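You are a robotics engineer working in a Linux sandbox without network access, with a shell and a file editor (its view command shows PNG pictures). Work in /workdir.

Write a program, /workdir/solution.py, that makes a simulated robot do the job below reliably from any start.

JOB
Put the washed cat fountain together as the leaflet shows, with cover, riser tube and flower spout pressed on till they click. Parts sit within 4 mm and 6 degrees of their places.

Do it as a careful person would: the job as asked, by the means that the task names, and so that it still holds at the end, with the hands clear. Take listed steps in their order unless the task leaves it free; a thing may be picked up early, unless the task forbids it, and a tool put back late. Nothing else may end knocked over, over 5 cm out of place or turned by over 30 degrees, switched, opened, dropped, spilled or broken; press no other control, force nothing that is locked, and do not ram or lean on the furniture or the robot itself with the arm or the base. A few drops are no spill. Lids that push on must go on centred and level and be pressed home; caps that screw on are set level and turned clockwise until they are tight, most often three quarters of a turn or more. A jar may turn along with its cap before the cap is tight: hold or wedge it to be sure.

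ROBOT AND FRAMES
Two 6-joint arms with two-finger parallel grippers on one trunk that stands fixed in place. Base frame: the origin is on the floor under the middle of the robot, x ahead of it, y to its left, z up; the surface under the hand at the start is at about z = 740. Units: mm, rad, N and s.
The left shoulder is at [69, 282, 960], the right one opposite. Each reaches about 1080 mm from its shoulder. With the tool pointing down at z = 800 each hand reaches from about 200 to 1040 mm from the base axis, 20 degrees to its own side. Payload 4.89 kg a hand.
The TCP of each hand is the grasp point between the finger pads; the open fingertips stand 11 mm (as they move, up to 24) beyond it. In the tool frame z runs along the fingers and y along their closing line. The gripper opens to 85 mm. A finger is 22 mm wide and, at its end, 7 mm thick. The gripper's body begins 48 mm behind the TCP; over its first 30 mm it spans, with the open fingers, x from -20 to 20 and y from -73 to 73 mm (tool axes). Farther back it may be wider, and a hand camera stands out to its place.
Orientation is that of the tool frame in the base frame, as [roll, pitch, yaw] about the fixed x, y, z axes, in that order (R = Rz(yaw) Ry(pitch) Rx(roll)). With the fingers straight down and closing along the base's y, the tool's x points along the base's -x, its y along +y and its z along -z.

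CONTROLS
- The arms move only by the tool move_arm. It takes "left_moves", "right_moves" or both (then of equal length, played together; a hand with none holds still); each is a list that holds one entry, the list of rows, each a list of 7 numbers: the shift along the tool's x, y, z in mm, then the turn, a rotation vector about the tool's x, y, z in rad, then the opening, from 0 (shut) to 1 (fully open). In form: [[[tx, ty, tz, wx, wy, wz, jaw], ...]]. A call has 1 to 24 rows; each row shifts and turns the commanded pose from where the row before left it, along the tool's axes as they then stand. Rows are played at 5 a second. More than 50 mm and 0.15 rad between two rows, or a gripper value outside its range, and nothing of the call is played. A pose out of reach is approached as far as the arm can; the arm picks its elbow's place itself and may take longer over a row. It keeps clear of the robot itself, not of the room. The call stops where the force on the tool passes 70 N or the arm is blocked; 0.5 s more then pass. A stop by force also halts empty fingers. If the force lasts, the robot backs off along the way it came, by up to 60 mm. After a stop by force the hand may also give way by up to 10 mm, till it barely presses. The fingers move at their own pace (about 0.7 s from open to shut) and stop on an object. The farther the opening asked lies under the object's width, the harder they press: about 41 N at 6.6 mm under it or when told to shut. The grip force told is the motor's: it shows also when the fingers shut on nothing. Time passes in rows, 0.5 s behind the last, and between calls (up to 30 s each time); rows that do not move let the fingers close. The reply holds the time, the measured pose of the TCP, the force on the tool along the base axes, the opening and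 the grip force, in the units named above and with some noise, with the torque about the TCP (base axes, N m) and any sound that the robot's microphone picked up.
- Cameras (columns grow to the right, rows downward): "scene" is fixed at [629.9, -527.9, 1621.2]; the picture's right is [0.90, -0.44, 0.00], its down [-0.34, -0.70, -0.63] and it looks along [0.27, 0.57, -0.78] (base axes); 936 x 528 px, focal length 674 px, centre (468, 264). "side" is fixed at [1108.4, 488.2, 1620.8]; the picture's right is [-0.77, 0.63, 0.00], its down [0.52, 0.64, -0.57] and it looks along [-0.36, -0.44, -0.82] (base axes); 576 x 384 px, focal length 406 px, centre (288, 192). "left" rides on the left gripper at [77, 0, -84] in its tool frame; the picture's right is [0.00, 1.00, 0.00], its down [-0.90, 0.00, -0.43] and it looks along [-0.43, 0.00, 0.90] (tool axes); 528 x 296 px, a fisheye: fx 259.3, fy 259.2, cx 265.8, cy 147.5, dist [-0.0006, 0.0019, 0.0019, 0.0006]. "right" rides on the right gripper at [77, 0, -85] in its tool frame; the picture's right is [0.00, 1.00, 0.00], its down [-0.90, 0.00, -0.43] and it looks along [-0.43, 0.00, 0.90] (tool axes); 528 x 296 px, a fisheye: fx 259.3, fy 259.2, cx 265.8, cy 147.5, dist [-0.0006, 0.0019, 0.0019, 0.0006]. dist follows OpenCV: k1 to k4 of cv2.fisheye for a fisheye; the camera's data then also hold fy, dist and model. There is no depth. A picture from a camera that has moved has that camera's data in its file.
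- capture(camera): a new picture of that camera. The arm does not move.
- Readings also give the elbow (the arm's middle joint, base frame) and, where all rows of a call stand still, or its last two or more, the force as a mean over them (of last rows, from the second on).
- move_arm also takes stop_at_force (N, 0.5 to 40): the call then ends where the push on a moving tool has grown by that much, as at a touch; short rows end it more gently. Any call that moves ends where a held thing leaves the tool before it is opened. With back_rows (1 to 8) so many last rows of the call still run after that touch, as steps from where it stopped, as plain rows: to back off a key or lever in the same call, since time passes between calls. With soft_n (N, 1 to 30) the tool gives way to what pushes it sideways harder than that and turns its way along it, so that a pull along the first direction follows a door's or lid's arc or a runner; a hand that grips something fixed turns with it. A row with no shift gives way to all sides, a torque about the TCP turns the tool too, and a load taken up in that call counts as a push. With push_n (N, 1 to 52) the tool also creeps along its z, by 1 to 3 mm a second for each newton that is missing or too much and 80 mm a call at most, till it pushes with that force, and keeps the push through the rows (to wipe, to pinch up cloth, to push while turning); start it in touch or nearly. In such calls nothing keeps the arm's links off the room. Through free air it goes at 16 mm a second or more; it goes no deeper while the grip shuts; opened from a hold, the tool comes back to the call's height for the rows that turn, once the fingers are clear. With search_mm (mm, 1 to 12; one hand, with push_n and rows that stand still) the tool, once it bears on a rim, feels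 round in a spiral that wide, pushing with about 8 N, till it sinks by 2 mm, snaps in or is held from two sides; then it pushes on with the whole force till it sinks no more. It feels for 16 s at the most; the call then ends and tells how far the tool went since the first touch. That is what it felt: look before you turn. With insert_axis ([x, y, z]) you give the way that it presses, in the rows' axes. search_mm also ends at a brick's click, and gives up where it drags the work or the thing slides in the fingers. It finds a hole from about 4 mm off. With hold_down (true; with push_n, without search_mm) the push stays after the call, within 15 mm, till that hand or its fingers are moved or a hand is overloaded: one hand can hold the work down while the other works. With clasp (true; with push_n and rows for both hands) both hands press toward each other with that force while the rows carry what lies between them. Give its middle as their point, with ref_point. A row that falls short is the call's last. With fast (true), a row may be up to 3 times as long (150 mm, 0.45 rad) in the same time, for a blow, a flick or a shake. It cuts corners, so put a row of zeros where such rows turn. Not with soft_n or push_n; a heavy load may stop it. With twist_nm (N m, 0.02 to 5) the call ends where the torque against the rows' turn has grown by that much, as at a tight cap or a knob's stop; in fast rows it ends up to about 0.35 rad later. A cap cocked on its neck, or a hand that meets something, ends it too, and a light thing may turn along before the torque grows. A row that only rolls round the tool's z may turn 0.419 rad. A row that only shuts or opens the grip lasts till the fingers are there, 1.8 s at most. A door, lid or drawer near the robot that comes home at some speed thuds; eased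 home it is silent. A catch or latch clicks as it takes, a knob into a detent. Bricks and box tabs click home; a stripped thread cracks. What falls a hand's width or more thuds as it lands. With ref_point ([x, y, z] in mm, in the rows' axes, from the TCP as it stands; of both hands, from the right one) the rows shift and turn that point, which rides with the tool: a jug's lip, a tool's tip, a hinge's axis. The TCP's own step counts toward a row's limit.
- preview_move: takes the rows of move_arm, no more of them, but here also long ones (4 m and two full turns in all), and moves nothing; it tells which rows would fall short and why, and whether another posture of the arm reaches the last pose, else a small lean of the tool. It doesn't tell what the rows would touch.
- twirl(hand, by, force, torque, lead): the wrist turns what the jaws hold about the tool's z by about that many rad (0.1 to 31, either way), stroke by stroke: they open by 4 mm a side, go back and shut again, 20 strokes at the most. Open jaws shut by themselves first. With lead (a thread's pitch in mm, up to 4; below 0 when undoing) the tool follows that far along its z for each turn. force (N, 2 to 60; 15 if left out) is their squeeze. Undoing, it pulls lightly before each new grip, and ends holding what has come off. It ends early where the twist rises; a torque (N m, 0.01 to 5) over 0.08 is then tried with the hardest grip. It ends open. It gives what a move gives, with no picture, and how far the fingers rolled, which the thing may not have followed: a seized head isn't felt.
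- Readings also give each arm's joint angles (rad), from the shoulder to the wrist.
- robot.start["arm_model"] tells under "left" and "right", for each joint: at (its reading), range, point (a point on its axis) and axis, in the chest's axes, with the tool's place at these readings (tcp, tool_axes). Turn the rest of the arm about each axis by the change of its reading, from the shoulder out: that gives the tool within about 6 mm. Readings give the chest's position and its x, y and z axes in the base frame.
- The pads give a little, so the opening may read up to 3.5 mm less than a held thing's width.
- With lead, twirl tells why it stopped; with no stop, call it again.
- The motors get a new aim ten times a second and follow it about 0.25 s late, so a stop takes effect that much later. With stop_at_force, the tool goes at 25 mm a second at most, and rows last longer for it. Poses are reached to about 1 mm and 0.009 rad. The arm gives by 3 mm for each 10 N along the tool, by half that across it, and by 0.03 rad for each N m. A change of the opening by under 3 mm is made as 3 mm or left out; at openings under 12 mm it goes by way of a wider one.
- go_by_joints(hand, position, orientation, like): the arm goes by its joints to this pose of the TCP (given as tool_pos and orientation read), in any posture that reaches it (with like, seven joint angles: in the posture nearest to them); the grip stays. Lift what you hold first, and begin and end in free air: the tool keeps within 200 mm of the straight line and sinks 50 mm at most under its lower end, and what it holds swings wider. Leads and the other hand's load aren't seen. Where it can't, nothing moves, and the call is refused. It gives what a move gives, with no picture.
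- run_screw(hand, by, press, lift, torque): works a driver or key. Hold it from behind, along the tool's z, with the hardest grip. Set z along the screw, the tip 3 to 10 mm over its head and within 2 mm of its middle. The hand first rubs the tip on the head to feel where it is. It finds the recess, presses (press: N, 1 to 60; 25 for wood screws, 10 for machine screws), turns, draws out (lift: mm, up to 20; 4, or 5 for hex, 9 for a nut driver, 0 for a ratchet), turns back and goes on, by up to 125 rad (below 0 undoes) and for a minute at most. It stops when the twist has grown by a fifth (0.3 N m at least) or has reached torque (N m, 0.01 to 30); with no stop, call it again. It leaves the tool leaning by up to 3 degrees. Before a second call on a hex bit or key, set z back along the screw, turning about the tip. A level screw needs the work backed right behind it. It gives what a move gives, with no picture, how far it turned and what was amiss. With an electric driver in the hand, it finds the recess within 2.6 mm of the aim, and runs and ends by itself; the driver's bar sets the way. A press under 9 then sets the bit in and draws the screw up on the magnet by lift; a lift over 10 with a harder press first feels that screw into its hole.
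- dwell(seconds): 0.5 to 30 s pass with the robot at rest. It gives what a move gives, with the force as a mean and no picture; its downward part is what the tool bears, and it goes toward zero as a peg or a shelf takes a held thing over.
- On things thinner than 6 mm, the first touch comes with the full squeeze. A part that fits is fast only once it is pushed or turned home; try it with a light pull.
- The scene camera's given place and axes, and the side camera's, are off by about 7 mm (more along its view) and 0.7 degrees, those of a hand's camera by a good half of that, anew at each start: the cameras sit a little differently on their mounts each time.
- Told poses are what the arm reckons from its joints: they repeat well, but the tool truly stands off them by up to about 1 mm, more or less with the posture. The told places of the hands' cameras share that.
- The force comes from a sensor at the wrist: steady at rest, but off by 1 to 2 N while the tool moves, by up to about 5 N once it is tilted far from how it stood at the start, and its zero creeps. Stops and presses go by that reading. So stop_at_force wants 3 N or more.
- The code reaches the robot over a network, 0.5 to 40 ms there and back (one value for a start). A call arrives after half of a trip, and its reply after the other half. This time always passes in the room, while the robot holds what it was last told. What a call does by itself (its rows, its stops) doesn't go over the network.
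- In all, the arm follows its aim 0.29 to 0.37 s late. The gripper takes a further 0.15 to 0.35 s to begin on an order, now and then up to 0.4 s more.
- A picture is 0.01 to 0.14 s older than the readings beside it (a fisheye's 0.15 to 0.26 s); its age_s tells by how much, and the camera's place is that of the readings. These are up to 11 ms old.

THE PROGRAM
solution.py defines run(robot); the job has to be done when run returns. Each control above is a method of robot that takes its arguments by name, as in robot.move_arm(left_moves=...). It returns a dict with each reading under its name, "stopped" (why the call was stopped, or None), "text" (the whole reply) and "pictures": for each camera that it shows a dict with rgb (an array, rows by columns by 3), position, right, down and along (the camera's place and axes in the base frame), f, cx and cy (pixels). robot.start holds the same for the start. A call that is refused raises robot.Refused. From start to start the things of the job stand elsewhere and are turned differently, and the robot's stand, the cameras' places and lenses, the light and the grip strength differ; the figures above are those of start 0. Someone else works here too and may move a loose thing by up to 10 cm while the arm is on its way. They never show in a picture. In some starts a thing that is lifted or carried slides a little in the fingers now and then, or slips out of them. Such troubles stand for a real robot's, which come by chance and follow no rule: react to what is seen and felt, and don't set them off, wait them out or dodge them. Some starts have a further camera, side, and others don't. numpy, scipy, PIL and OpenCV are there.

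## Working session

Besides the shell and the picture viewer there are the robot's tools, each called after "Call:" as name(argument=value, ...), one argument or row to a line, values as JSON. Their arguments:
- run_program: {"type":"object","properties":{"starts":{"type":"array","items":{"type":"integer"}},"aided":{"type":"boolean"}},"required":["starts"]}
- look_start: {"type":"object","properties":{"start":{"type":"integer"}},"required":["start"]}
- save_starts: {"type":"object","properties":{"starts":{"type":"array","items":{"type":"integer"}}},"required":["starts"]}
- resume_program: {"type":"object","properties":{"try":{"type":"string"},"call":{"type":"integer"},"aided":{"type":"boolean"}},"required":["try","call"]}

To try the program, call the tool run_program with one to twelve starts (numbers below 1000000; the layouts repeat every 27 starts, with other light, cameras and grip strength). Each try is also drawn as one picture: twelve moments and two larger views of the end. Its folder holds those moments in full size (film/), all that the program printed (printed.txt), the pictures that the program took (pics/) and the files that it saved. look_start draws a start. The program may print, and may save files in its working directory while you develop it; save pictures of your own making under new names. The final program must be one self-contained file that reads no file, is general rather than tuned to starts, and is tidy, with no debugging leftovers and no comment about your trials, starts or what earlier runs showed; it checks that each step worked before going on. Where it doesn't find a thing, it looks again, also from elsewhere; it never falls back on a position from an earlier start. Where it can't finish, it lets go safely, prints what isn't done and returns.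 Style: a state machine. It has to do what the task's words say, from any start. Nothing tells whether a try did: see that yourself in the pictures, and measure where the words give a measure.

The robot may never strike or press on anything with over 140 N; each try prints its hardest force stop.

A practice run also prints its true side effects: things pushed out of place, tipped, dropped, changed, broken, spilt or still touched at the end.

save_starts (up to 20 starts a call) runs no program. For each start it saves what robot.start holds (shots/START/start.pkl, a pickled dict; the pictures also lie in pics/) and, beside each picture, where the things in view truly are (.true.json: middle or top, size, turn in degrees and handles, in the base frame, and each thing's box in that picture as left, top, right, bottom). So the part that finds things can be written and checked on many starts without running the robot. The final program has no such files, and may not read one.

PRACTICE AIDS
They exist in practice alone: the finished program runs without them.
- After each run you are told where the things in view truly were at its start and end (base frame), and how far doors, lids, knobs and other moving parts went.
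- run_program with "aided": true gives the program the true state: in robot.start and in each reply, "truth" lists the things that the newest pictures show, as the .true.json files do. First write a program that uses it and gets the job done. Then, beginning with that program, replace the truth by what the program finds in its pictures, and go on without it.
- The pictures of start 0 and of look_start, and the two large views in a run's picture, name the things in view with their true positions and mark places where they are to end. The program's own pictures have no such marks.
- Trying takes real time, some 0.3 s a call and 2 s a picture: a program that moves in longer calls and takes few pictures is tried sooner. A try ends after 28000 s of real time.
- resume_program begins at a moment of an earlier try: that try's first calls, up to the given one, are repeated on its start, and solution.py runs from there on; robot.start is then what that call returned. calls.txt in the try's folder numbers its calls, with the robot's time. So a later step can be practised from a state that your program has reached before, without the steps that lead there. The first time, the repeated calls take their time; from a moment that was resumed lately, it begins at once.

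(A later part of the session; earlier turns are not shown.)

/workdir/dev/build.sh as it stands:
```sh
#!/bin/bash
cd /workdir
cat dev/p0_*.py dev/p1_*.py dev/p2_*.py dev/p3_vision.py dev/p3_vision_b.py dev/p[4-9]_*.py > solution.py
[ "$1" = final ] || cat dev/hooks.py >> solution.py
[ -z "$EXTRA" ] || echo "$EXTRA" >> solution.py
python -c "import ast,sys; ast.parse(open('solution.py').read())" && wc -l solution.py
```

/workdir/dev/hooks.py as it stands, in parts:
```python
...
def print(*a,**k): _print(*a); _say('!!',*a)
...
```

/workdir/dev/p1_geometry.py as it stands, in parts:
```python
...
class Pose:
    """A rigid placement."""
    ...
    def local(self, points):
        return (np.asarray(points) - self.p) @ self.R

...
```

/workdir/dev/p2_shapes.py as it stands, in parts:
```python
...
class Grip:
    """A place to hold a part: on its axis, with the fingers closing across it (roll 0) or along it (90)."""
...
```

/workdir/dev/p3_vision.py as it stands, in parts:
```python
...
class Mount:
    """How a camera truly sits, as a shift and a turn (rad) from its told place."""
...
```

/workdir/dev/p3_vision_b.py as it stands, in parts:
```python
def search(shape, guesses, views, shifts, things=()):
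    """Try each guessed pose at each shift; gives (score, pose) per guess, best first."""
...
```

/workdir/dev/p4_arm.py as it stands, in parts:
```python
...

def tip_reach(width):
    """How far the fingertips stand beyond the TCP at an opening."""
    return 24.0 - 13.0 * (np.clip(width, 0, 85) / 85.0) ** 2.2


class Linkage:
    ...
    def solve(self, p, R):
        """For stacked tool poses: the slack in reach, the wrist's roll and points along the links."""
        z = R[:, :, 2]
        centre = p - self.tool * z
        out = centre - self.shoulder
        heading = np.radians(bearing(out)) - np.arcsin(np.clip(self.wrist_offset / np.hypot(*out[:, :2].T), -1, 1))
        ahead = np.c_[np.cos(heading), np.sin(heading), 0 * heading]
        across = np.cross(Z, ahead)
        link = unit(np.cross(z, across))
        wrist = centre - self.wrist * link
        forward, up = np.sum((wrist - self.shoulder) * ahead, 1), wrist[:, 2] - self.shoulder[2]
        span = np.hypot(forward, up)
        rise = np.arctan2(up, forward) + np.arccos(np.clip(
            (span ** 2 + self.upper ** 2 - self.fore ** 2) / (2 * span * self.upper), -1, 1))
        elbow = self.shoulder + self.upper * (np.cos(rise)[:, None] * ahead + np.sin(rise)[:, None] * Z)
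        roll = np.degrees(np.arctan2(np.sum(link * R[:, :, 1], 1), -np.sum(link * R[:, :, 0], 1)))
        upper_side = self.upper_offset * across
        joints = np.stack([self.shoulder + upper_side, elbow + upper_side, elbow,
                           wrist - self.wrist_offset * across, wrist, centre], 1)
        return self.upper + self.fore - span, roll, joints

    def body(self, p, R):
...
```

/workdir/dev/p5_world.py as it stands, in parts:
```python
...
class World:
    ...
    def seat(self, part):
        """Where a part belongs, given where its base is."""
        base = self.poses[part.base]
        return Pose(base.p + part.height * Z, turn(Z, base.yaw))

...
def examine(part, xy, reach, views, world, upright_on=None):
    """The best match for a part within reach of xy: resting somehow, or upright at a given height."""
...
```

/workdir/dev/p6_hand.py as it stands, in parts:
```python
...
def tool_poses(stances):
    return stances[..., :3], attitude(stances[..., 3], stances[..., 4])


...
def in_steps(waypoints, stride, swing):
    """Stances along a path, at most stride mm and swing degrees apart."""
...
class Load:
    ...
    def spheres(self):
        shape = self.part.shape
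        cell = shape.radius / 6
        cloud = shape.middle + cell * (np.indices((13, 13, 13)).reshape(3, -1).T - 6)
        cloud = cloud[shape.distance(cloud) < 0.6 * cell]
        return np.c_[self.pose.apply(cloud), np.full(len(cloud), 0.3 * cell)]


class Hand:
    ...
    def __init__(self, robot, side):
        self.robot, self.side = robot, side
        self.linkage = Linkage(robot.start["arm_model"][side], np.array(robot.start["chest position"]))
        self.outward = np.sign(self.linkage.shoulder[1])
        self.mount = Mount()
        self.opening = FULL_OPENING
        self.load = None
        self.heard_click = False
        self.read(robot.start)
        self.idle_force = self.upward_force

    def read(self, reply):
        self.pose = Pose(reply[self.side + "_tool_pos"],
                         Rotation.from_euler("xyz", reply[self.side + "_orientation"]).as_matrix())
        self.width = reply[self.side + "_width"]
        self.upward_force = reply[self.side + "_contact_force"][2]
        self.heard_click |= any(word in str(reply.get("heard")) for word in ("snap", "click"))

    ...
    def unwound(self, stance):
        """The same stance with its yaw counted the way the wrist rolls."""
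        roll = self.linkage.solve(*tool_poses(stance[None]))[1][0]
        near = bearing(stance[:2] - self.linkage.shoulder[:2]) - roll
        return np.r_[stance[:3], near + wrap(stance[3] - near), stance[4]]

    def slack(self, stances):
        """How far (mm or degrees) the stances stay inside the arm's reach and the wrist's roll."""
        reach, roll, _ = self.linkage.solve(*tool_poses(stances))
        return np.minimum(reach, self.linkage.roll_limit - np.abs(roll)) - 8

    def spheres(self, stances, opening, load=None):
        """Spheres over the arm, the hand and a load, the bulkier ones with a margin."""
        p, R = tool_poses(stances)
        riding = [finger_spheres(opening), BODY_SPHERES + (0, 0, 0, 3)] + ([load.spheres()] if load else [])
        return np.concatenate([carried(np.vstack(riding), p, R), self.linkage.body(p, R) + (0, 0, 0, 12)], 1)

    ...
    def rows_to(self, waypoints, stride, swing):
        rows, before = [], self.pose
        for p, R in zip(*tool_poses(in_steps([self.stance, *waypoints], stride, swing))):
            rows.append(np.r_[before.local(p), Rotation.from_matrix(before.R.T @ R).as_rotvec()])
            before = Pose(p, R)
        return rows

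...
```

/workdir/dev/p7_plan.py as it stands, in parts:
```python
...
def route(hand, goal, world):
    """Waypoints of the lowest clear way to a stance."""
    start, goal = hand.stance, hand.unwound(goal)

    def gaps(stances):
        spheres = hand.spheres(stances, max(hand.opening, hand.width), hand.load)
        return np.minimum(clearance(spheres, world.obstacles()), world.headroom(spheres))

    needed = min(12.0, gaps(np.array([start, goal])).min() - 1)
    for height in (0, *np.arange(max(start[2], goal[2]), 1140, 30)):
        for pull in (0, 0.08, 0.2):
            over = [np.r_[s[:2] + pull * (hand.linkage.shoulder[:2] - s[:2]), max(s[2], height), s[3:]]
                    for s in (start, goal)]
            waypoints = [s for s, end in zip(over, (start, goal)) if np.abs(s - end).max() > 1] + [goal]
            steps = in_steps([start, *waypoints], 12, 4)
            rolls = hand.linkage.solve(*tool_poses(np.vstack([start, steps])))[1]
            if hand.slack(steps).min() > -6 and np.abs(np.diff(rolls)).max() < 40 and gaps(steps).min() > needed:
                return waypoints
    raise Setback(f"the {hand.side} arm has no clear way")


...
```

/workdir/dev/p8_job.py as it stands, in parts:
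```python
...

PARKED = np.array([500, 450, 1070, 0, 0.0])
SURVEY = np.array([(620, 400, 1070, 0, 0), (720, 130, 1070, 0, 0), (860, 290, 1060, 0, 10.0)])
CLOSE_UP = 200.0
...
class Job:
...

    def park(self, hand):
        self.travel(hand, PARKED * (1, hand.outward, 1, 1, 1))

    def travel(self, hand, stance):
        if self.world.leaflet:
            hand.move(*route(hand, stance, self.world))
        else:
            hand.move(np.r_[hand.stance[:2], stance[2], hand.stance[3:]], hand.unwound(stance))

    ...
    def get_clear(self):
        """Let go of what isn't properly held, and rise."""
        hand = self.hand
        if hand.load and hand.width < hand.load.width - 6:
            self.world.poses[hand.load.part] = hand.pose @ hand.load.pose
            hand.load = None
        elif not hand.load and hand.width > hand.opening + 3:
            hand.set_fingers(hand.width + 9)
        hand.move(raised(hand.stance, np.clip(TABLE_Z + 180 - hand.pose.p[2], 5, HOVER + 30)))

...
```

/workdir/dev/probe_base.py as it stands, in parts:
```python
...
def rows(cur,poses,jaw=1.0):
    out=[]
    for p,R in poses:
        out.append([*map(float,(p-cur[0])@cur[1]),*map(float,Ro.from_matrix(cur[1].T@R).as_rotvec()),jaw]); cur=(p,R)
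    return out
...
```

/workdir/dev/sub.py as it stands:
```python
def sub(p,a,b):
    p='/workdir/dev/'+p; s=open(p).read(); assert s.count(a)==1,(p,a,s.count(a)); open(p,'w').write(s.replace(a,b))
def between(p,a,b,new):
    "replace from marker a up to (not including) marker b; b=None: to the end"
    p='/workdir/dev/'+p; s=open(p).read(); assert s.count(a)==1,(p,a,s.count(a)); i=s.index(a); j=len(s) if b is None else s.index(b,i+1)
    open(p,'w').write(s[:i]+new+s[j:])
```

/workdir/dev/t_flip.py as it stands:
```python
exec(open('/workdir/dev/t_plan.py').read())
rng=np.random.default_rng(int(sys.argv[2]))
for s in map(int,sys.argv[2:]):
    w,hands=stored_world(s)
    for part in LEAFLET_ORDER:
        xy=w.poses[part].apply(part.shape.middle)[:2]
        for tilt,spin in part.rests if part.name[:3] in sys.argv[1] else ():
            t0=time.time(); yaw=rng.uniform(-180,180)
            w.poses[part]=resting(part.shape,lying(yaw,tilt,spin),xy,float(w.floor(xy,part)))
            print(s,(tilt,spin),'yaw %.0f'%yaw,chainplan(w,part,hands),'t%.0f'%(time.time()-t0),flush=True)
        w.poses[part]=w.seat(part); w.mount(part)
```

```bash
cd /workdir/dev; python - <<'E'
exec(open('sub.py').read())
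sub('p4_arm.py','''def tip_reach(width):''','''FOLD_LIMIT = 56.0           # how far the open hand may swing toward its own forearm
CROSSING_LIMIT = 62.0       # how far an arm may swing across the trunk


def tip_reach(width):''')
sub('p4_arm.py','''"""For stacked tool poses: the slack in reach, the wrist's roll and points along the links."""''','''"""For stacked tool poses: the slack (mm or degrees) to the nearest limit, the wrist's roll and the joints."""''')
sub('p4_arm.py','''        return self.upper + self.fore - span, roll, joints
''','''        fold = np.degrees(np.arcsin(-np.sign(self.wrist_offset) * np.sum(z * across, 1).clip(-1, 1)))
        crossing = np.degrees(-np.sign(self.shoulder[1]) * heading)
        slack = np.min([self.upper + self.fore - span, self.roll_limit - np.abs(roll),
                        FOLD_LIMIT - fold, CROSSING_LIMIT - crossing], 0)
        return slack, roll, joints
''')
between('p6_hand.py','''        """How far (mm or degrees) the stances stay''','''    def spheres(self, stances''','''        """How far (mm or degrees) the stances stay inside the arm's limits, less a margin."""
        return self.linkage.solve(*tool_poses(stances))[0] - 8

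''')
sub('p6_hand.py','''            rows.append(np.r_[before.local(p), Rotation.from_matrix(before.R.T @ R).as_rotvec()])
''','''            row = np.r_[before.local(p), Rotation.from_matrix(before.R.T @ R).as_rotvec()]
            pieces = 1 + int(np.linalg.norm(row[3:]) / 0.148)
            rows += [row / pieces] * pieces
''')
sub('p8_job.py','''        elif not hand.load and hand.width > hand.opening + 3:
''','''        if not hand.load and hand.opening == 0:
''')
sub('p7_plan.py','''        for pull in (0, 0.08, 0.2):
            over = [np.r_[s[:2] + pull * (hand.linkage.shoulder[:2] - s[:2]), max(s[2], height), s[3:]]
                    for s in (start, goal)]
''','''        for steepest, pull in product((90, 45), (0, 0.08, 0.2)):
            over = [np.r_[s[:2] + pull * (hand.linkage.shoulder[:2] - s[:2]), max(s[2], height),
                          s[3], np.clip(s[4], -steepest, steepest)] for s in (start, goal)]
''')
E
(python t_plan.py $(seq 0 13) > /tmp/b0.txt & python t_plan.py $(seq 14 26) > /tmp/b1.txt; wait); cat /tmp/b0.txt /tmp/b1.txt
```

```text
0 . | . | . | ris fit l p-22 d3 r0 c4.4 | . | . | . t4
1 . | . | . | . | . | . | . t6
2 . | . | . | . | . | . | . t6
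3 . | . | . | ris fit l p-22 d3 r0 c4.4 | . | . | . t5
4 . | . | . | ris l p-0 d6 r0 c0.5 to 90 > fit l p22 d3 r0 c4.4 | . | . | . t5
5 . | . | . | ris fit l p22 d3 r0 c4.4 | . | . | . t4
6 . | imp fit l p34 d2 r0 c4.6 | cov fit r p22 d3 r0 c3.2 | ris l p-0 d6 r90 c0.5 to 90 > fit l p22 d3 r0 c4.4 | . | . | . t3
7 . | . | . | ris l p0 d6 r90 c0.6 to 90 > fit l p22 d3 r0 c4.4 | . | . | . t4
8 . | . | . | ris fit l p22 d3 r0 c4.4 | . | . | . t5
9 . | . | . | . | . | . | . t5
10 . | . | cov fit l p30 d3 r0 c3.5 | ris fit l p22 d3 r0 c4.4 | . | . | . t5
11 . | . | . | ris fit l p-23 d3 r0 c4.5 | . | . | . t5
12 . | . | . | ris fit l p22 d3 r0 c4.4 | . | . | . t3
13 . | . | . | . | . | . | . t5
14 . | . | . | ris fit l p30 d2 r0 c4.5 | . | . | . t4
15 . | . | . | ris fit l p-22 d3 r0 c4.5 | . | . | . t4
16 . | . | . | ris fit l p22 d3 r0 c4.4 | . | . | . t4
17 . | . | . | ris fit l p-37 d0 r0 c4.6 | . | . | . t5
18 . | . | . | ris fit l p-22 d3 r0 c4.4 | . | . | . t4
19 . | . | . | ris fit l p-23 d3 r0 c4.4 | . | . | . t5
20 . | . | . | ris fit l p23 d3 r0 c4.7 | . | . | . t5
21 . | . | . | ris fit l p-22 d3 r0 c4.4 | . | . | . t5
22 . | . | . | ris r p0 d6 r90 c0.5 to 90 > fit l p15 d3 r0 c6.1 | . | . | . t4
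23 . | . | . | ris fit l p-22 d3 r0 c4.5 | . | . | . t4
24 . | . | . | ris fit l p-23 d3 r0 c4.4 | . | . | . t5
25 . | . | . | ris l p0 d6 r0 c0.7 to 90 > fit l p22 d3 r0 c4.4 | . | . | . t3
26 . | . | . | ris fit l p-38 d0 r0 c5.0 | . | . | . t4
```

```bash
cd /workdir/dev; ./build.sh final; cat >> ../solution.py <<'E'

import re
def run(robot):
    job=Job(robot); rng=np.random.default_rng(1); np.set_printoptions(precision=0,suppress=True)
    for h in job.hands: job.park(h)
    for h in job.hands:
        n=bad=0
        while n<450:
            S=np.c_[rng.uniform(600,1080,2),rng.uniform(-450,450,2),rng.uniform(765,1000,2),rng.uniform(-180,180,2),rng.choice([-1,1],2)*76*rng.random(2)**0.5]
            if rng.random()<.2: S[0,2]=rng.uniform(1000,1140)
            if h.slack(S).min()<0: continue
            S=[h.unwound(s) for s in S]; steps=in_steps([h.stance,*S],12,4)
            sp=h.spheres(steps,85); rolls=h.linkage.solve(*tool_poses(steps))[1]
            if h.slack(steps).min()<-6 or (sp[...,2]-sp[...,3]).min()<741 or np.abs(np.diff(rolls)).max()>40: continue
            steps=steps[np.linspace(0,len(steps)-1,25).astype(int)[1:]]
            rows,b=[],h.pose
            for p,R in zip(*tool_poses(steps)):
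                rows.append([*map(float,np.r_[b.local(p),Rotation.from_matrix(b.R.T@R).as_rotvec()]),1.0]); b=Pose(p,R)
            try: t=robot.preview_move(**{h.side+'_moves':[rows]})['text']
            except robot.Refused as e: continue
            n+=1
            if t!='every row is in reach':
                m=re.search(r'\(row (\d+): ([^;]*;[^;]*)',t); s=steps[int(m[1])-1] if m else steps[-1]; bad+=1
                J=h.linkage.solve(*tool_poses(s[None]))
                if bad<25: print(h.side,s,'slack',h.slack(s[None]),'roll',J[1],'wrist',J[2][0,4],m[2] if m else t[:200])
        print(h.side,n,bad)
E
```

```text
1888 solution.py
```

Call:
run_program(
  starts=[0],
  aided=true,
)

```text
start 0: the program ran to its end; ended at 37 s after 902 calls; force stops 0; side effects: none; picture: runs/033_start0/film.png
truly, at the start (base frame, mm): fountain basin middle [737.0, 46.0, 779.0], turned -94.0 degrees; fountain pump middle [695.0, 228.0, 764.0], turned 104.0 degrees; pump impeller middle [754.0, 377.0, 765.0], turned 30.0 degrees; drinking dish middle [898.0, -222.0, 767.0], turned 18.0 degrees; carbon filter ring middle [940.0, 98.0, 758.0], turned -138.0 degrees; impeller cover middle [875.0, 214.0, 762.0], turned -51.0 degrees; riser tube middle [753.0, 191.0, 758.0], turned 94.0 degrees; flower spout middle [956.0, 346.0, 763.0], turned 49.0 degrees
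truly, at the end (base frame, mm): fountain basin middle [737.0, 46.0, 779.0], turned -94.0 degrees; fountain pump middle [695.0, 228.0, 764.0], turned 104.0 degrees; pump impeller middle [754.0, 377.0, 765.0], turned 30.0 degrees; drinking dish middle [898.0, -222.0, 767.0], turned 18.0 degrees; carbon filter ring middle [940.0, 98.0, 758.0], turned -138.0 degrees; impeller cover middle [875.0, 214.0, 762.0], turned -51.0 degrees; riser tube middle [753.0, 191.0, 758.0], turned 94.0 degrees; flower spout middle [956.0, 346.0, 763.0], turned 49.0 degrees; tea towel middle [350.0, 794.0, 882.0], its own corners [[175.0, 894.0, 880.0], [177.0, 890.0, 882.0], [183.0, 892.0, 883.0], [188.0, 892.0, 886.0]], 27% lying open
left [ 646. -196.  931.   51.   45.] slack [4.] roll [-103.] wrist [ 473. -254. 1119.] the arm would meet the other arm; short by 7.0 mm and 0.035 rad
left [ 655. -380.  956.   -2.   49.] slack [0.] roll [-40.] wrist [ 424. -308. 1056.] the arm would meet the other arm; short by 39.0 mm and 0.035 rad
left 450 2
right [622. 333. 952. 175. -27.] slack [3.] roll [-127.] wrist [ 453.  269. 1141.] the arm would meet the other arm; short by 4.0 mm and 0.017 rad
right 450 1
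```

```bash
cd /workdir/dev; python - <<'E'
exec(open('sub.py').read())
between('p6_hand.py','''        """How far (mm or degrees) the stances stay''','''    def spheres(self, stances''','''        """How far (mm or degrees) the stances stay inside the arm's limits and off the other, parked hand."""
        slack, _, joints = self.linkage.solve(*tool_poses(stances))
        apart = np.linalg.norm(joints[..., :2] - self.parked[:2] * (1, -1), axis=2).min(1)
        return np.minimum(slack, apart - 230) - 8

''')
sub('p6_hand.py','''        self.mount = Mount()
''','''        self.parked = np.array([500, 450 * self.outward, 1070, 0, 0])
        self.mount = Mount()
''')
sub('p8_job.py','''PARKED = np.array([500, 450, 1070, 0, 0.0])
''','')
sub('p8_job.py','''    def park(self, hand):
        self.travel(hand, PARKED * (1, hand.outward, 1, 1, 1))
''','''    def park(self, hand):
        self.travel(hand, hand.parked)
''')
sub('p8_job.py','''            self.travel(hand, PARKED * (1, hand.outward, 1, 1, 1))
''','''            self.park(hand)
''')
E
(python t_flip.py "pum imp cov ris fil flo" 0 3 7 12 > /tmp/b0.txt & python t_flip.py "pum imp cov ris fil flo" 6 15 22 25 > /tmp/b1.txt; wait); cat /tmp/b0.txt /tmp/b1.txt | wc -l;  grep NONE /tmp/b0.txt /tmp/b1.txt; awk '{n=gsub(/>/,">"); c[n]++} END{for(k in c) print k,c[k]}' /tmp/b0.txt /tmp/b1.txt
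```

```text
104
/tmp/b0.txt:12 (86, 45) yaw 34 imp NONE t0
/tmp/b1.txt:6 (137, 0) yaw 63 cov NONE t1
0 42
1 60
2 2
```

```bash
cd /workdir/dev; cat p3_vision.py p3_vision_b.py
```

```text
# --------------------------------------------------------------------------
# Pictures
# --------------------------------------------------------------------------

def sample(image, pixels):
    """Bilinear look-up at (..., 2) pixel positions."""
    flat = pixels.reshape(-1, 2).astype(np.float32)
    grid = np.resize(flat, (len(flat) // 1024 + 1, 1024, 2))
    values = cv2.remap(image, grid, None, cv2.INTER_LINEAR, borderMode=cv2.BORDER_REPLICATE)
    return values.reshape(-1, *image.shape[2:])[:len(flat)].reshape(pixels.shape[:-1] + image.shape[2:])


class Mount:
    """How a camera truly sits, as a shift and a turn (rad) from its told place."""

    def __init__(self):
        self.error = np.zeros(6)

    def pose(self):
        return Pose(self.error[:3], Rotation.from_rotvec(self.error[3:]).as_matrix())


class View:
    """One picture with its camera."""

    def __init__(self, picture, mount, blockers=np.zeros((0, 4)), load=None):
        self.rgb = np.asarray(picture["rgb"], np.float32)
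        self.soft = cv2.GaussianBlur(self.rgb, (0, 0), 0.7)
        self.told = Pose(picture["position"], Rotation.from_matrix(
            np.array([picture[k] for k in ("right", "down", "along")]).T).as_matrix())
        self.mount, self.blockers, self.load = mount, blockers, load
        self.focal = np.array([picture["f"], picture.get("fy", picture["f"])])
        self.centre = np.array([picture["cx"], picture["cy"]]) - 0.5
        self.fisheye = picture.get("dist") if picture.get("model") == "fisheye" else None
        self.shaded = False
        self.tones = {}

    @property
    def pose(self):
        return self.told @ self.mount.pose()

    def without_load(self):
        """The same view, for looking at the held part itself, which the hand shades."""
        view = copy.copy(self)
        view.load, view.shaded = None, True
        return view

    def coarser(self, times):
        """The same view with larger pixels."""
        view = copy.copy(self)
        view.rgb = cv2.resize(self.rgb, None, fx=1 / times, fy=1 / times, interpolation=cv2.INTER_AREA)
        view.soft, view.tones = cv2.GaussianBlur(view.rgb, (0, 0), 0.7), {}
        view.focal, view.centre = self.focal / times, (self.centre + 0.5) / times - 0.5
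        return view

    def image_of(self, c):
        """Pixels of points given in the camera's own axes."""
        if self.fisheye is None:
            return c[..., :2] / np.maximum(c[..., 2:], 1.0) * self.focal + self.centre
        r = np.maximum(np.hypot(c[..., 0], c[..., 1]), 1e-9)
        a = np.arctan2(r, c[..., 2])
        a = a * np.polyval([*self.fisheye[::-1], 1.0], a * a)
        return c[..., :2] * (a / r)[..., None] * self.focal + self.centre

    def project(self, points):
        return self.image_of(self.pose.local(points))

    def shows(self, pixels, border=3):
        height, width = self.rgb.shape[:2]
        inside = np.all((pixels > border) & (pixels < (width - 1 - border, height - 1 - border)), -1)
        if self.fisheye is not None:
            inside &= np.linalg.norm(pixels - self.centre, axis=-1) < 0.5 * width
        return inside

    def looks_down_on(self, points):
        return unit(self.pose.p - points)[..., 2] > 0.45

    def hidden(self, points, things=()):
        """Which points lie behind the robot's own body or behind one of the placed shapes."""
        eye = self.pose.p
        covered = np.zeros(len(points), bool)
        if len(self.blockers):
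            way, length = unit(points - eye), np.linalg.norm(points - eye, axis=1)
            centres, radii = self.blockers[:, :3] - eye, self.blockers[:, 3] + 1.0
            along = way @ centres.T
            covered = np.any((np.sum(centres ** 2, 1) - along ** 2 < radii ** 2)
                             & (along > 0) & (along < length[:, None]), 1)
        for shape, pose in [*things, self.load] if self.load else things:
            covered |= shape.first_hit(pose.local(eye), pose.local(points))[0] < -2.0
        return covered

    @cached_property
    def unblocked(self):
        """A picture that fades from 1 to 0 toward its border and toward the robot's own hand."""
        rows, columns = np.indices(self.rgb.shape[:2])
        mask = self.shows(np.dstack([columns, rows])).astype(np.uint8)
        for c, radius in zip(self.told.local(self.blockers[:, :3]), self.blockers[:, 3] + 4.0):
            if c[2] > radius:
                cv2.circle(mask, self.image_of(c).astype(int), int(self.focal[0] * radius / np.linalg.norm(c)), 0, -1)
        return np.minimum(cv2.distanceTransform(mask, cv2.DIST_L2, 3) / 25, 1) ** 2

    def tone(self, colour):
        """A picture that is high where a thing of that colour is, and varies little with the light."""
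        if colour not in self.tones:
            r, g, b = cv2.split(np.log(self.soft + 12.0))
            self.tones[colour] = {
                "blue": lambda: b - r, "green": lambda: g - (r + b) / 2, "yellow": lambda: g - b,
                "pink": lambda: 1.5 * ((r + b) / 2 - g), "orange": lambda: r - (g + b) / 2,
                "white": lambda: 2 * np.min([r, g, b], 0) - np.max([r, g, b], 0),
                "grey": lambda: np.min([r, g, b], 0) - np.max([r, g, b], 0),
                "lit": lambda: np.max([r, g, b], 0), "black": lambda: -np.max([r, g, b], 0),
            }[colour]()
        return self.tones[colour]


class Outline:
    """Points on those edges of a placed shape that a view should show."""

    def __init__(self, shape, pose, view, things=(), pixels_apart=3.0):
        eye = pose.local(view.pose.p)
        pixel = np.linalg.norm(eye - shape.middle) / view.focal[0]
        spacing = max(pixels_apart * pixel, shape.radius / 25)
        points, ways = map(np.vstack, zip(*(e for s in shape.solids for e in s.edges(eye, spacing))))
        across = np.cross(ways, unit(points - eye))
        aside = max(0.8, 0.8 * pixel) * unit(across)
        rays = np.vstack([points, points - aside, points + aside])
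        travel, solid = shape.first_hit(eye, rays)
        colours = np.array([s.colour for s in shape.solids] + ["nothing"])[solid]
        dark = np.flatnonzero(colours == "dark")
        if len(dark):
            hits, up = rays[dark] + (travel[dark, None] - 0.6) * unit(rays[dark] - eye), 0.5 * pose.R[2]
            colours[dark] = np.where(shape.distance(hits + up) - shape.distance(hits - up) > 0.55, "lit", "black")
        (own, before, beyond), (_, inner, outer) = travel.reshape(3, -1), colours.reshape(3, -1)
        flip = beyond < before
        inner, outer = np.where(flip, outer, inner), np.where(flip, inner, outer)
        ways[flip] *= -1
        placed = pose.apply(points)
        keep = (own > -2.0) & (inner != "nothing") & (np.linalg.norm(across, axis=1) > 0.3)
        self.total = max(1, int(keep.sum()))
        keep &= view.shows(view.project(placed))
        keep[keep] = ~view.hidden(placed[keep], things)
        self.view, self.points, self.ways = view, points[keep], ways[keep]
        self.colour, self.contrasts = inner[keep], (inner != outer)[keep]
        self.either_way = ((inner == "lit") & (outer != "black") | (inner == "white") & view.shaded)[keep]

    def in_picture(self, pose):
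        """The points' pixels and outward normals."""
        pixels = self.view.project(pose.apply(self.points))
        way = unit(self.view.project(pose.apply(self.points + 0.1 * self.ways)) - pixels)
        return pixels, way[:, ::-1] * (1, -1)

    def tone_drop(self, pixels, normals):
        """How much each point's own colour falls off outward, at (points, k, 2) pixels."""
        drop = np.zeros(pixels.shape[:-1])
        for colour in set(self.colour):
            rows = self.colour == colour
            tone, out = self.view.tone(colour), 1.5 * normals[rows, None]
            drop[rows] = sample(tone, pixels[rows] - out) - sample(tone, pixels[rows] + out)
        return drop

    def rate(self, slope, pixels, normals):
        """How well (0 to 1) edges of a given slope at (points, k, 2) pixels suit the points."""
        gate = np.clip(self.tone_drop(pixels, normals) / 0.15, 0, 1)
        gate[self.either_way] = np.maximum(gate[self.either_way], 0.7)
        return np.clip((slope - 0.02) / 0.08, 0, 1) * np.where(self.contrasts[:, None], gate, 0.5)

    def strength(self, pixels, normals):
        """How well the picture's slopes at (points, k, 2) pixels suit the points."""
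        inner, outer = (sample(self.view.soft, pixels + side * normals[:, None]) for side in (-1, 1))
        slope = np.linalg.norm(outer - inner, axis=2) / ((inner + outer).mean(2) + 50.0)
        return self.rate(slope, pixels, normals)

    def seek(self, pose, reach):
        """Edges in the picture along each normal: pixels, normals, offsets and strengths (0 to 1)."""
        pixels, normals = self.in_picture(pose)
        steps = np.arange(-reach - 1.5, reach + 1.6, 0.5)
        probes = pixels[:, None] + steps[:, None] * normals[:, None]
        colours = sum(sample(self.view.rgb, probes + k * normals[:, None, ::-1] * (1, -1)) for k in (-1, 0, 1)) / 3
        slope = np.linalg.norm(colours[:, 4:] + colours[:, 3:-1] - colours[:, 1:-3] - colours[:, :-4], axis=2)
        slope /= 3.5 * (colours.mean((1, 2))[:, None] + 25.0)
        low, mid, high = slope[:, :-2], slope[:, 1:-1], slope[:, 2:]
        peak = (mid >= low) & (mid > high)
        offsets = steps[3:-3] + 0.25 * (high - low) / np.where(peak, 2 * mid - low - high, np.inf)
        return pixels, normals, offsets, peak * self.rate(mid, probes[:, 3:-3], normals)

    def hits(self, pose):
        """How well (0 to 1) each piece of the outline shows; edges that fall together count once."""
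        pixels, normals, offsets, strength = (a[self.contrasts] for a in self.seek(pose, 2))
        pieces = np.unique(np.rint(np.c_[pixels / 2, normals]).astype(int), axis=0, return_inverse=True)[1].ravel()
        hits = np.max(strength * np.clip(2.0 - np.abs(offsets) / 0.8, 0, 1), 1)
        return np.bincount(pieces, hits) / np.bincount(pieces)


@dataclass
class Match:
    """A shape fitted to pictures."""
    pose: Pose = None
    score: float = 0.0          # the share of its outline in view that was found
    seen: float = 0.0           # the share of its outline that is in view
    evidence: float = -np.inf   # found less missed outline, for choosing between poses of one shape

    def proves(self, part, strictness=1.0):
        return self.score > strictness * part.likely and self.seen > 0.4


def fit(shape, guess, views, spread, axes=np.eye(3), things=(), mount=None, reaches=(5, 3, 2)):
    """Move a shape till its edges lie on those in the views.

    spread: how far the guess may be off along and about the axes (mm and degrees).
    mount: a camera mount to be found along with the pose.
    """
    sigma = np.r_[spread[:3], np.radians(spread[3:]), [4.0] * 3, [0.008] * 3]
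    state = np.r_[np.zeros(6), mount.error if mount else np.zeros(6)]
    spin = np.r_[0, 0, 0, guess.axis @ axes, np.zeros(6)] * shape.round
    prior = np.diag(sigma ** -2.0) + 1e7 * np.outer(spin, spin)
    free = 12 if mount else 6
    pivot = guess.apply(shape.middle)

    def placed():
        R = Rotation.from_rotvec(axes @ state[3:6]).as_matrix()
        return Pose(pivot + axes @ state[:3] + R @ (guess.p - pivot), R @ guess.R)

    for reach in reaches:
        outlines = [Outline(shape, placed(), view, things) for view in views]
        found = [(o, *o.seek(placed(), reach)) for o in outlines if len(o.points) > 5]
        for width in np.linspace(0.6 * reach, 0.3 * reach, 4):
            pose = placed()
            normal, rhs = prior.copy(), -prior @ state
            for outline, pixels, normals, offsets, strength in found:
                camera, points = outline.view.pose, pose.apply(outline.points)
                c = camera.local(points)
                now = outline.view.image_of(c)
                misses = offsets - np.sum((now - pixels) * normals, 1)[:, None]
                weights = strength * np.exp(-0.5 * (misses / width) ** 2)
                total = weights.sum(1)
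                miss = np.sum(weights * misses, 1) / (total + 1e-9)
                slope = np.stack([np.sum((outline.view.image_of(c + 0.1 * e) - now) * normals, 1) / 0.1
                                  for e in (X, Y, Z)], 1)
                world = slope @ camera.R.T
                J = np.c_[world @ axes, np.cross(points - pose.apply(shape.middle), world) @ axes,
                          -slope, -np.cross(c, slope)]
                weight = np.minimum(total, 1.0) * np.where(outline.contrasts, 1.0, 0.2)
                normal += J.T @ (J * weight[:, None])
                rhs += J.T @ (weight * miss)
            state[:free] += np.linalg.solve(normal[:free, :free], rhs[:free])
            if mount:
                mount.error = state[6:].copy()

    pose, scores, evidence = placed(), [], 0.0
    for outline, *_ in found:
        hits = outline.hits(pose)
        scores.append(hits.sum() / max(len(hits), 8))
        evidence += np.sum(hits - 0.4)
    seen = np.mean([len(o.points) / o.total for o in outlines])
    return Match(pose, float(np.mean(scores)) if scores else 0.0, float(seen), float(evidence))


def search(shape, guesses, views, shifts, things=()):
    """Try each guessed pose at each shift; gives (score, pose) per guess, best first."""
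    results = []
    for guess in guesses:
        scores, weights = np.zeros(len(shifts)), 1e-6
        for view in views:
            outline = Outline(shape, guess, view, things)
            if outline.contrasts.sum() < 6:
                continue
            pixels = view.project(guess.apply(outline.points)[:, None] + shifts)
            weight = len(pixels) / outline.total
            scores += weight * np.mean(outline.strength(pixels, outline.in_picture(guess)[1]) * view.shows(pixels), 0)
            weights += weight
        results.append((scores.max() / weights, guess.shifted(shifts[scores.argmax()])))
    return sorted(results, key=lambda result: -result[0])


def square_of_shifts(reach, step, first=X, second=Y):
    steps = np.arange(-round(reach / step), round(reach / step) + 1) * step
    return (steps[:, None, None] * first + steps[:, None] * second).reshape(-1, 3)


class Chart:
    """The table top as seen from above, merged from several views."""

    def __init__(self, views, low, high, cell):
        self.views, self.cell = views, cell
        self.xy = np.stack(np.meshgrid(*(np.arange(a, b, cell) for a, b in zip(low, high)), indexing="ij"), -1)

    def tone(self, colour, z):
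        """A colour's tone at a height, or at one for each cell; near views count most."""
        points = np.dstack([self.xy, np.broadcast_to(z, self.xy.shape[:2])])
        total, weights = 0.0, 1e-9
        for view in self.views:
            c = view.pose.local(points)
            pixels = view.image_of(c)
            weight = sample(view.unblocked, pixels) * (300.0 ** 2 / np.sum(c * c, -1)) ** 3
            weight *= view.shows(pixels) & view.looks_down_on(points)
            total, weights = total + weight * sample(view.tone(colour), pixels), weights + weight
        seen = weights > 1e-4
        tone = total / weights
        return np.where(seen, tone, np.median(tone[seen]) if seen.any() else 0.0).astype(np.float32)

    def footprint(self, points):
        """The cells under and right beside the hull of some points."""
        cells = np.rint((points[:, 1::-1] - self.xy[0, 0, ::-1]) / self.cell).astype(np.int32)
        mask = cv2.fillConvexPoly(np.zeros(self.xy.shape[:2], np.uint8), cv2.convexHull(cells), 1)
        return cv2.dilate(mask, np.ones((3, 3), np.uint8)) > 0

    def spots(self, colour, z, size, count, chance):
        """The places where a patch of about that size stands out most in a colour, weighted by a chance."""
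        span = int(1.4 * size / self.cell) | 1
        tone = self.tone(colour, z)
        tone = cv2.morphologyEx(np.maximum(tone, np.percentile(tone[chance > 0], 70)), cv2.MORPH_TOPHAT,
                                cv2.getStructuringElement(cv2.MORPH_ELLIPSE, (span, span)))
        tone = cv2.GaussianBlur(tone * chance, (0, 0), 0.25 * size / self.cell)
        for _ in range(count):
            best = np.unravel_index(tone.argmax(), tone.shape)
            yield self.xy[best]
            tone[np.linalg.norm(self.xy - self.xy[best], axis=-1) < 0.6 * size] = -1

    def panel(self, shape, floor):
        """The pose at which a large flat rectangle on the floor shows best."""
        corner = shape.hull.max(0)
        tone = self.tone(shape.solids[0].colour, floor + corner[2])
        offsets = square_of_shifts(1.2 * shape.radius, self.cell)
        inland = np.minimum(self.xy - self.xy[0, 0], self.xy[-1, -1] - self.xy).min(-1) > 0.7 * shape.radius
        best = (-np.inf, None)
        for yaw in range(0, 180, 2):
            outside = np.max(np.abs(offsets @ turn(Z, yaw))[:, :2] - corner[:2], 1)
            kernel = (-np.sign(outside) * (np.abs(outside) < 40)).reshape(math.isqrt(len(offsets)), -1)
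            response = cv2.filter2D(tone - tone.mean(), -1, kernel, borderType=cv2.BORDER_REPLICATE) * inland
            if response.max() > best[0]:
                xy = self.xy[np.unravel_index(response.argmax(), response.shape)]
                best = (response.max(), Pose((*xy, floor), turn(Z, yaw)))
        return best[1]
```

```bash
cd /workdir/dev; ./build.sh final; awk 'length>120 {print FILENAME": "FNR": "$0}' p[0-9]*.py; python - <<'E'
import ast,re,collections
s=open('/workdir/solution.py').read(); t=ast.parse(s)
c=collections.Counter(re.findall(r'[A-Za-z_]\w*',s))
for n in ast.walk(t):
    if isinstance(n,(ast.FunctionDef,ast.ClassDef)) and c[n.name]<2: print('unused def',n.name)
    if isinstance(n,ast.Name) and isinstance(n.ctx,ast.Store) and c[n.id]<2: print('unused',n.id)
    if isinstance(n,ast.Attribute) and isinstance(n.ctx,ast.Store) and len(re.findall(r'\.'+n.attr+r'\b',s))<2: print('unused attr',n.attr)
    if isinstance(n,ast.FunctionDef):
        st={x.id for x in ast.walk(n) if isinstance(x,ast.Name) and isinstance(x.ctx,ast.Store)}|{a.arg for a in n.args.args}
        ld={x.id for x in ast.walk(n) if isinstance(x,ast.Name) and isinstance(x.ctx,ast.Load)}
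        if st-ld-{'_','self'}: print(n.name,st-ld-{'_','self'})
E
```

```text
1890 solution.py
p2_shapes.py: 52:     grips=tuple(Grip(height, width, yaw=yaw, period=180) for height in (18, 10) for width, yaw in ((35.8, 0), (43.8, 90))),
p5_world.py: 205:         if np.linalg.norm((middle - seat)[:2]) < 15 and (guess := examine(part, seat[:2], 4, views, self, seat[2]).pose):
unused def __matmul__
```

```bash
cd /workdir/dev; python - <<'E'
exec(open('sub.py').read())
sub('p2_shapes.py','''    grips=tuple(Grip(height, width, yaw=yaw, period=180) for height in (18, 10) for width, yaw in ((35.8, 0), (43.8, 90))),
''','''    grips=tuple(Grip(height, width, yaw=yaw, period=180)
                for height in (18, 10) for width, yaw in ((35.8, 0), (43.8, 90))),
''')
sub('p5_world.py','''        if np.linalg.norm((middle - seat)[:2]) < 15 and (guess := examine(part, seat[:2], 4, views, self, seat[2]).pose):
''','''        near_seat = np.linalg.norm((middle - seat)[:2]) < 15
        if near_seat and (guess := examine(part, seat[:2], 4, views, self, seat[2]).pose):
''')
E
mkdir -p bak33 && cp p[0-9]*.py bak33/; ./build.sh final
```

```text
1892 solution.py
```

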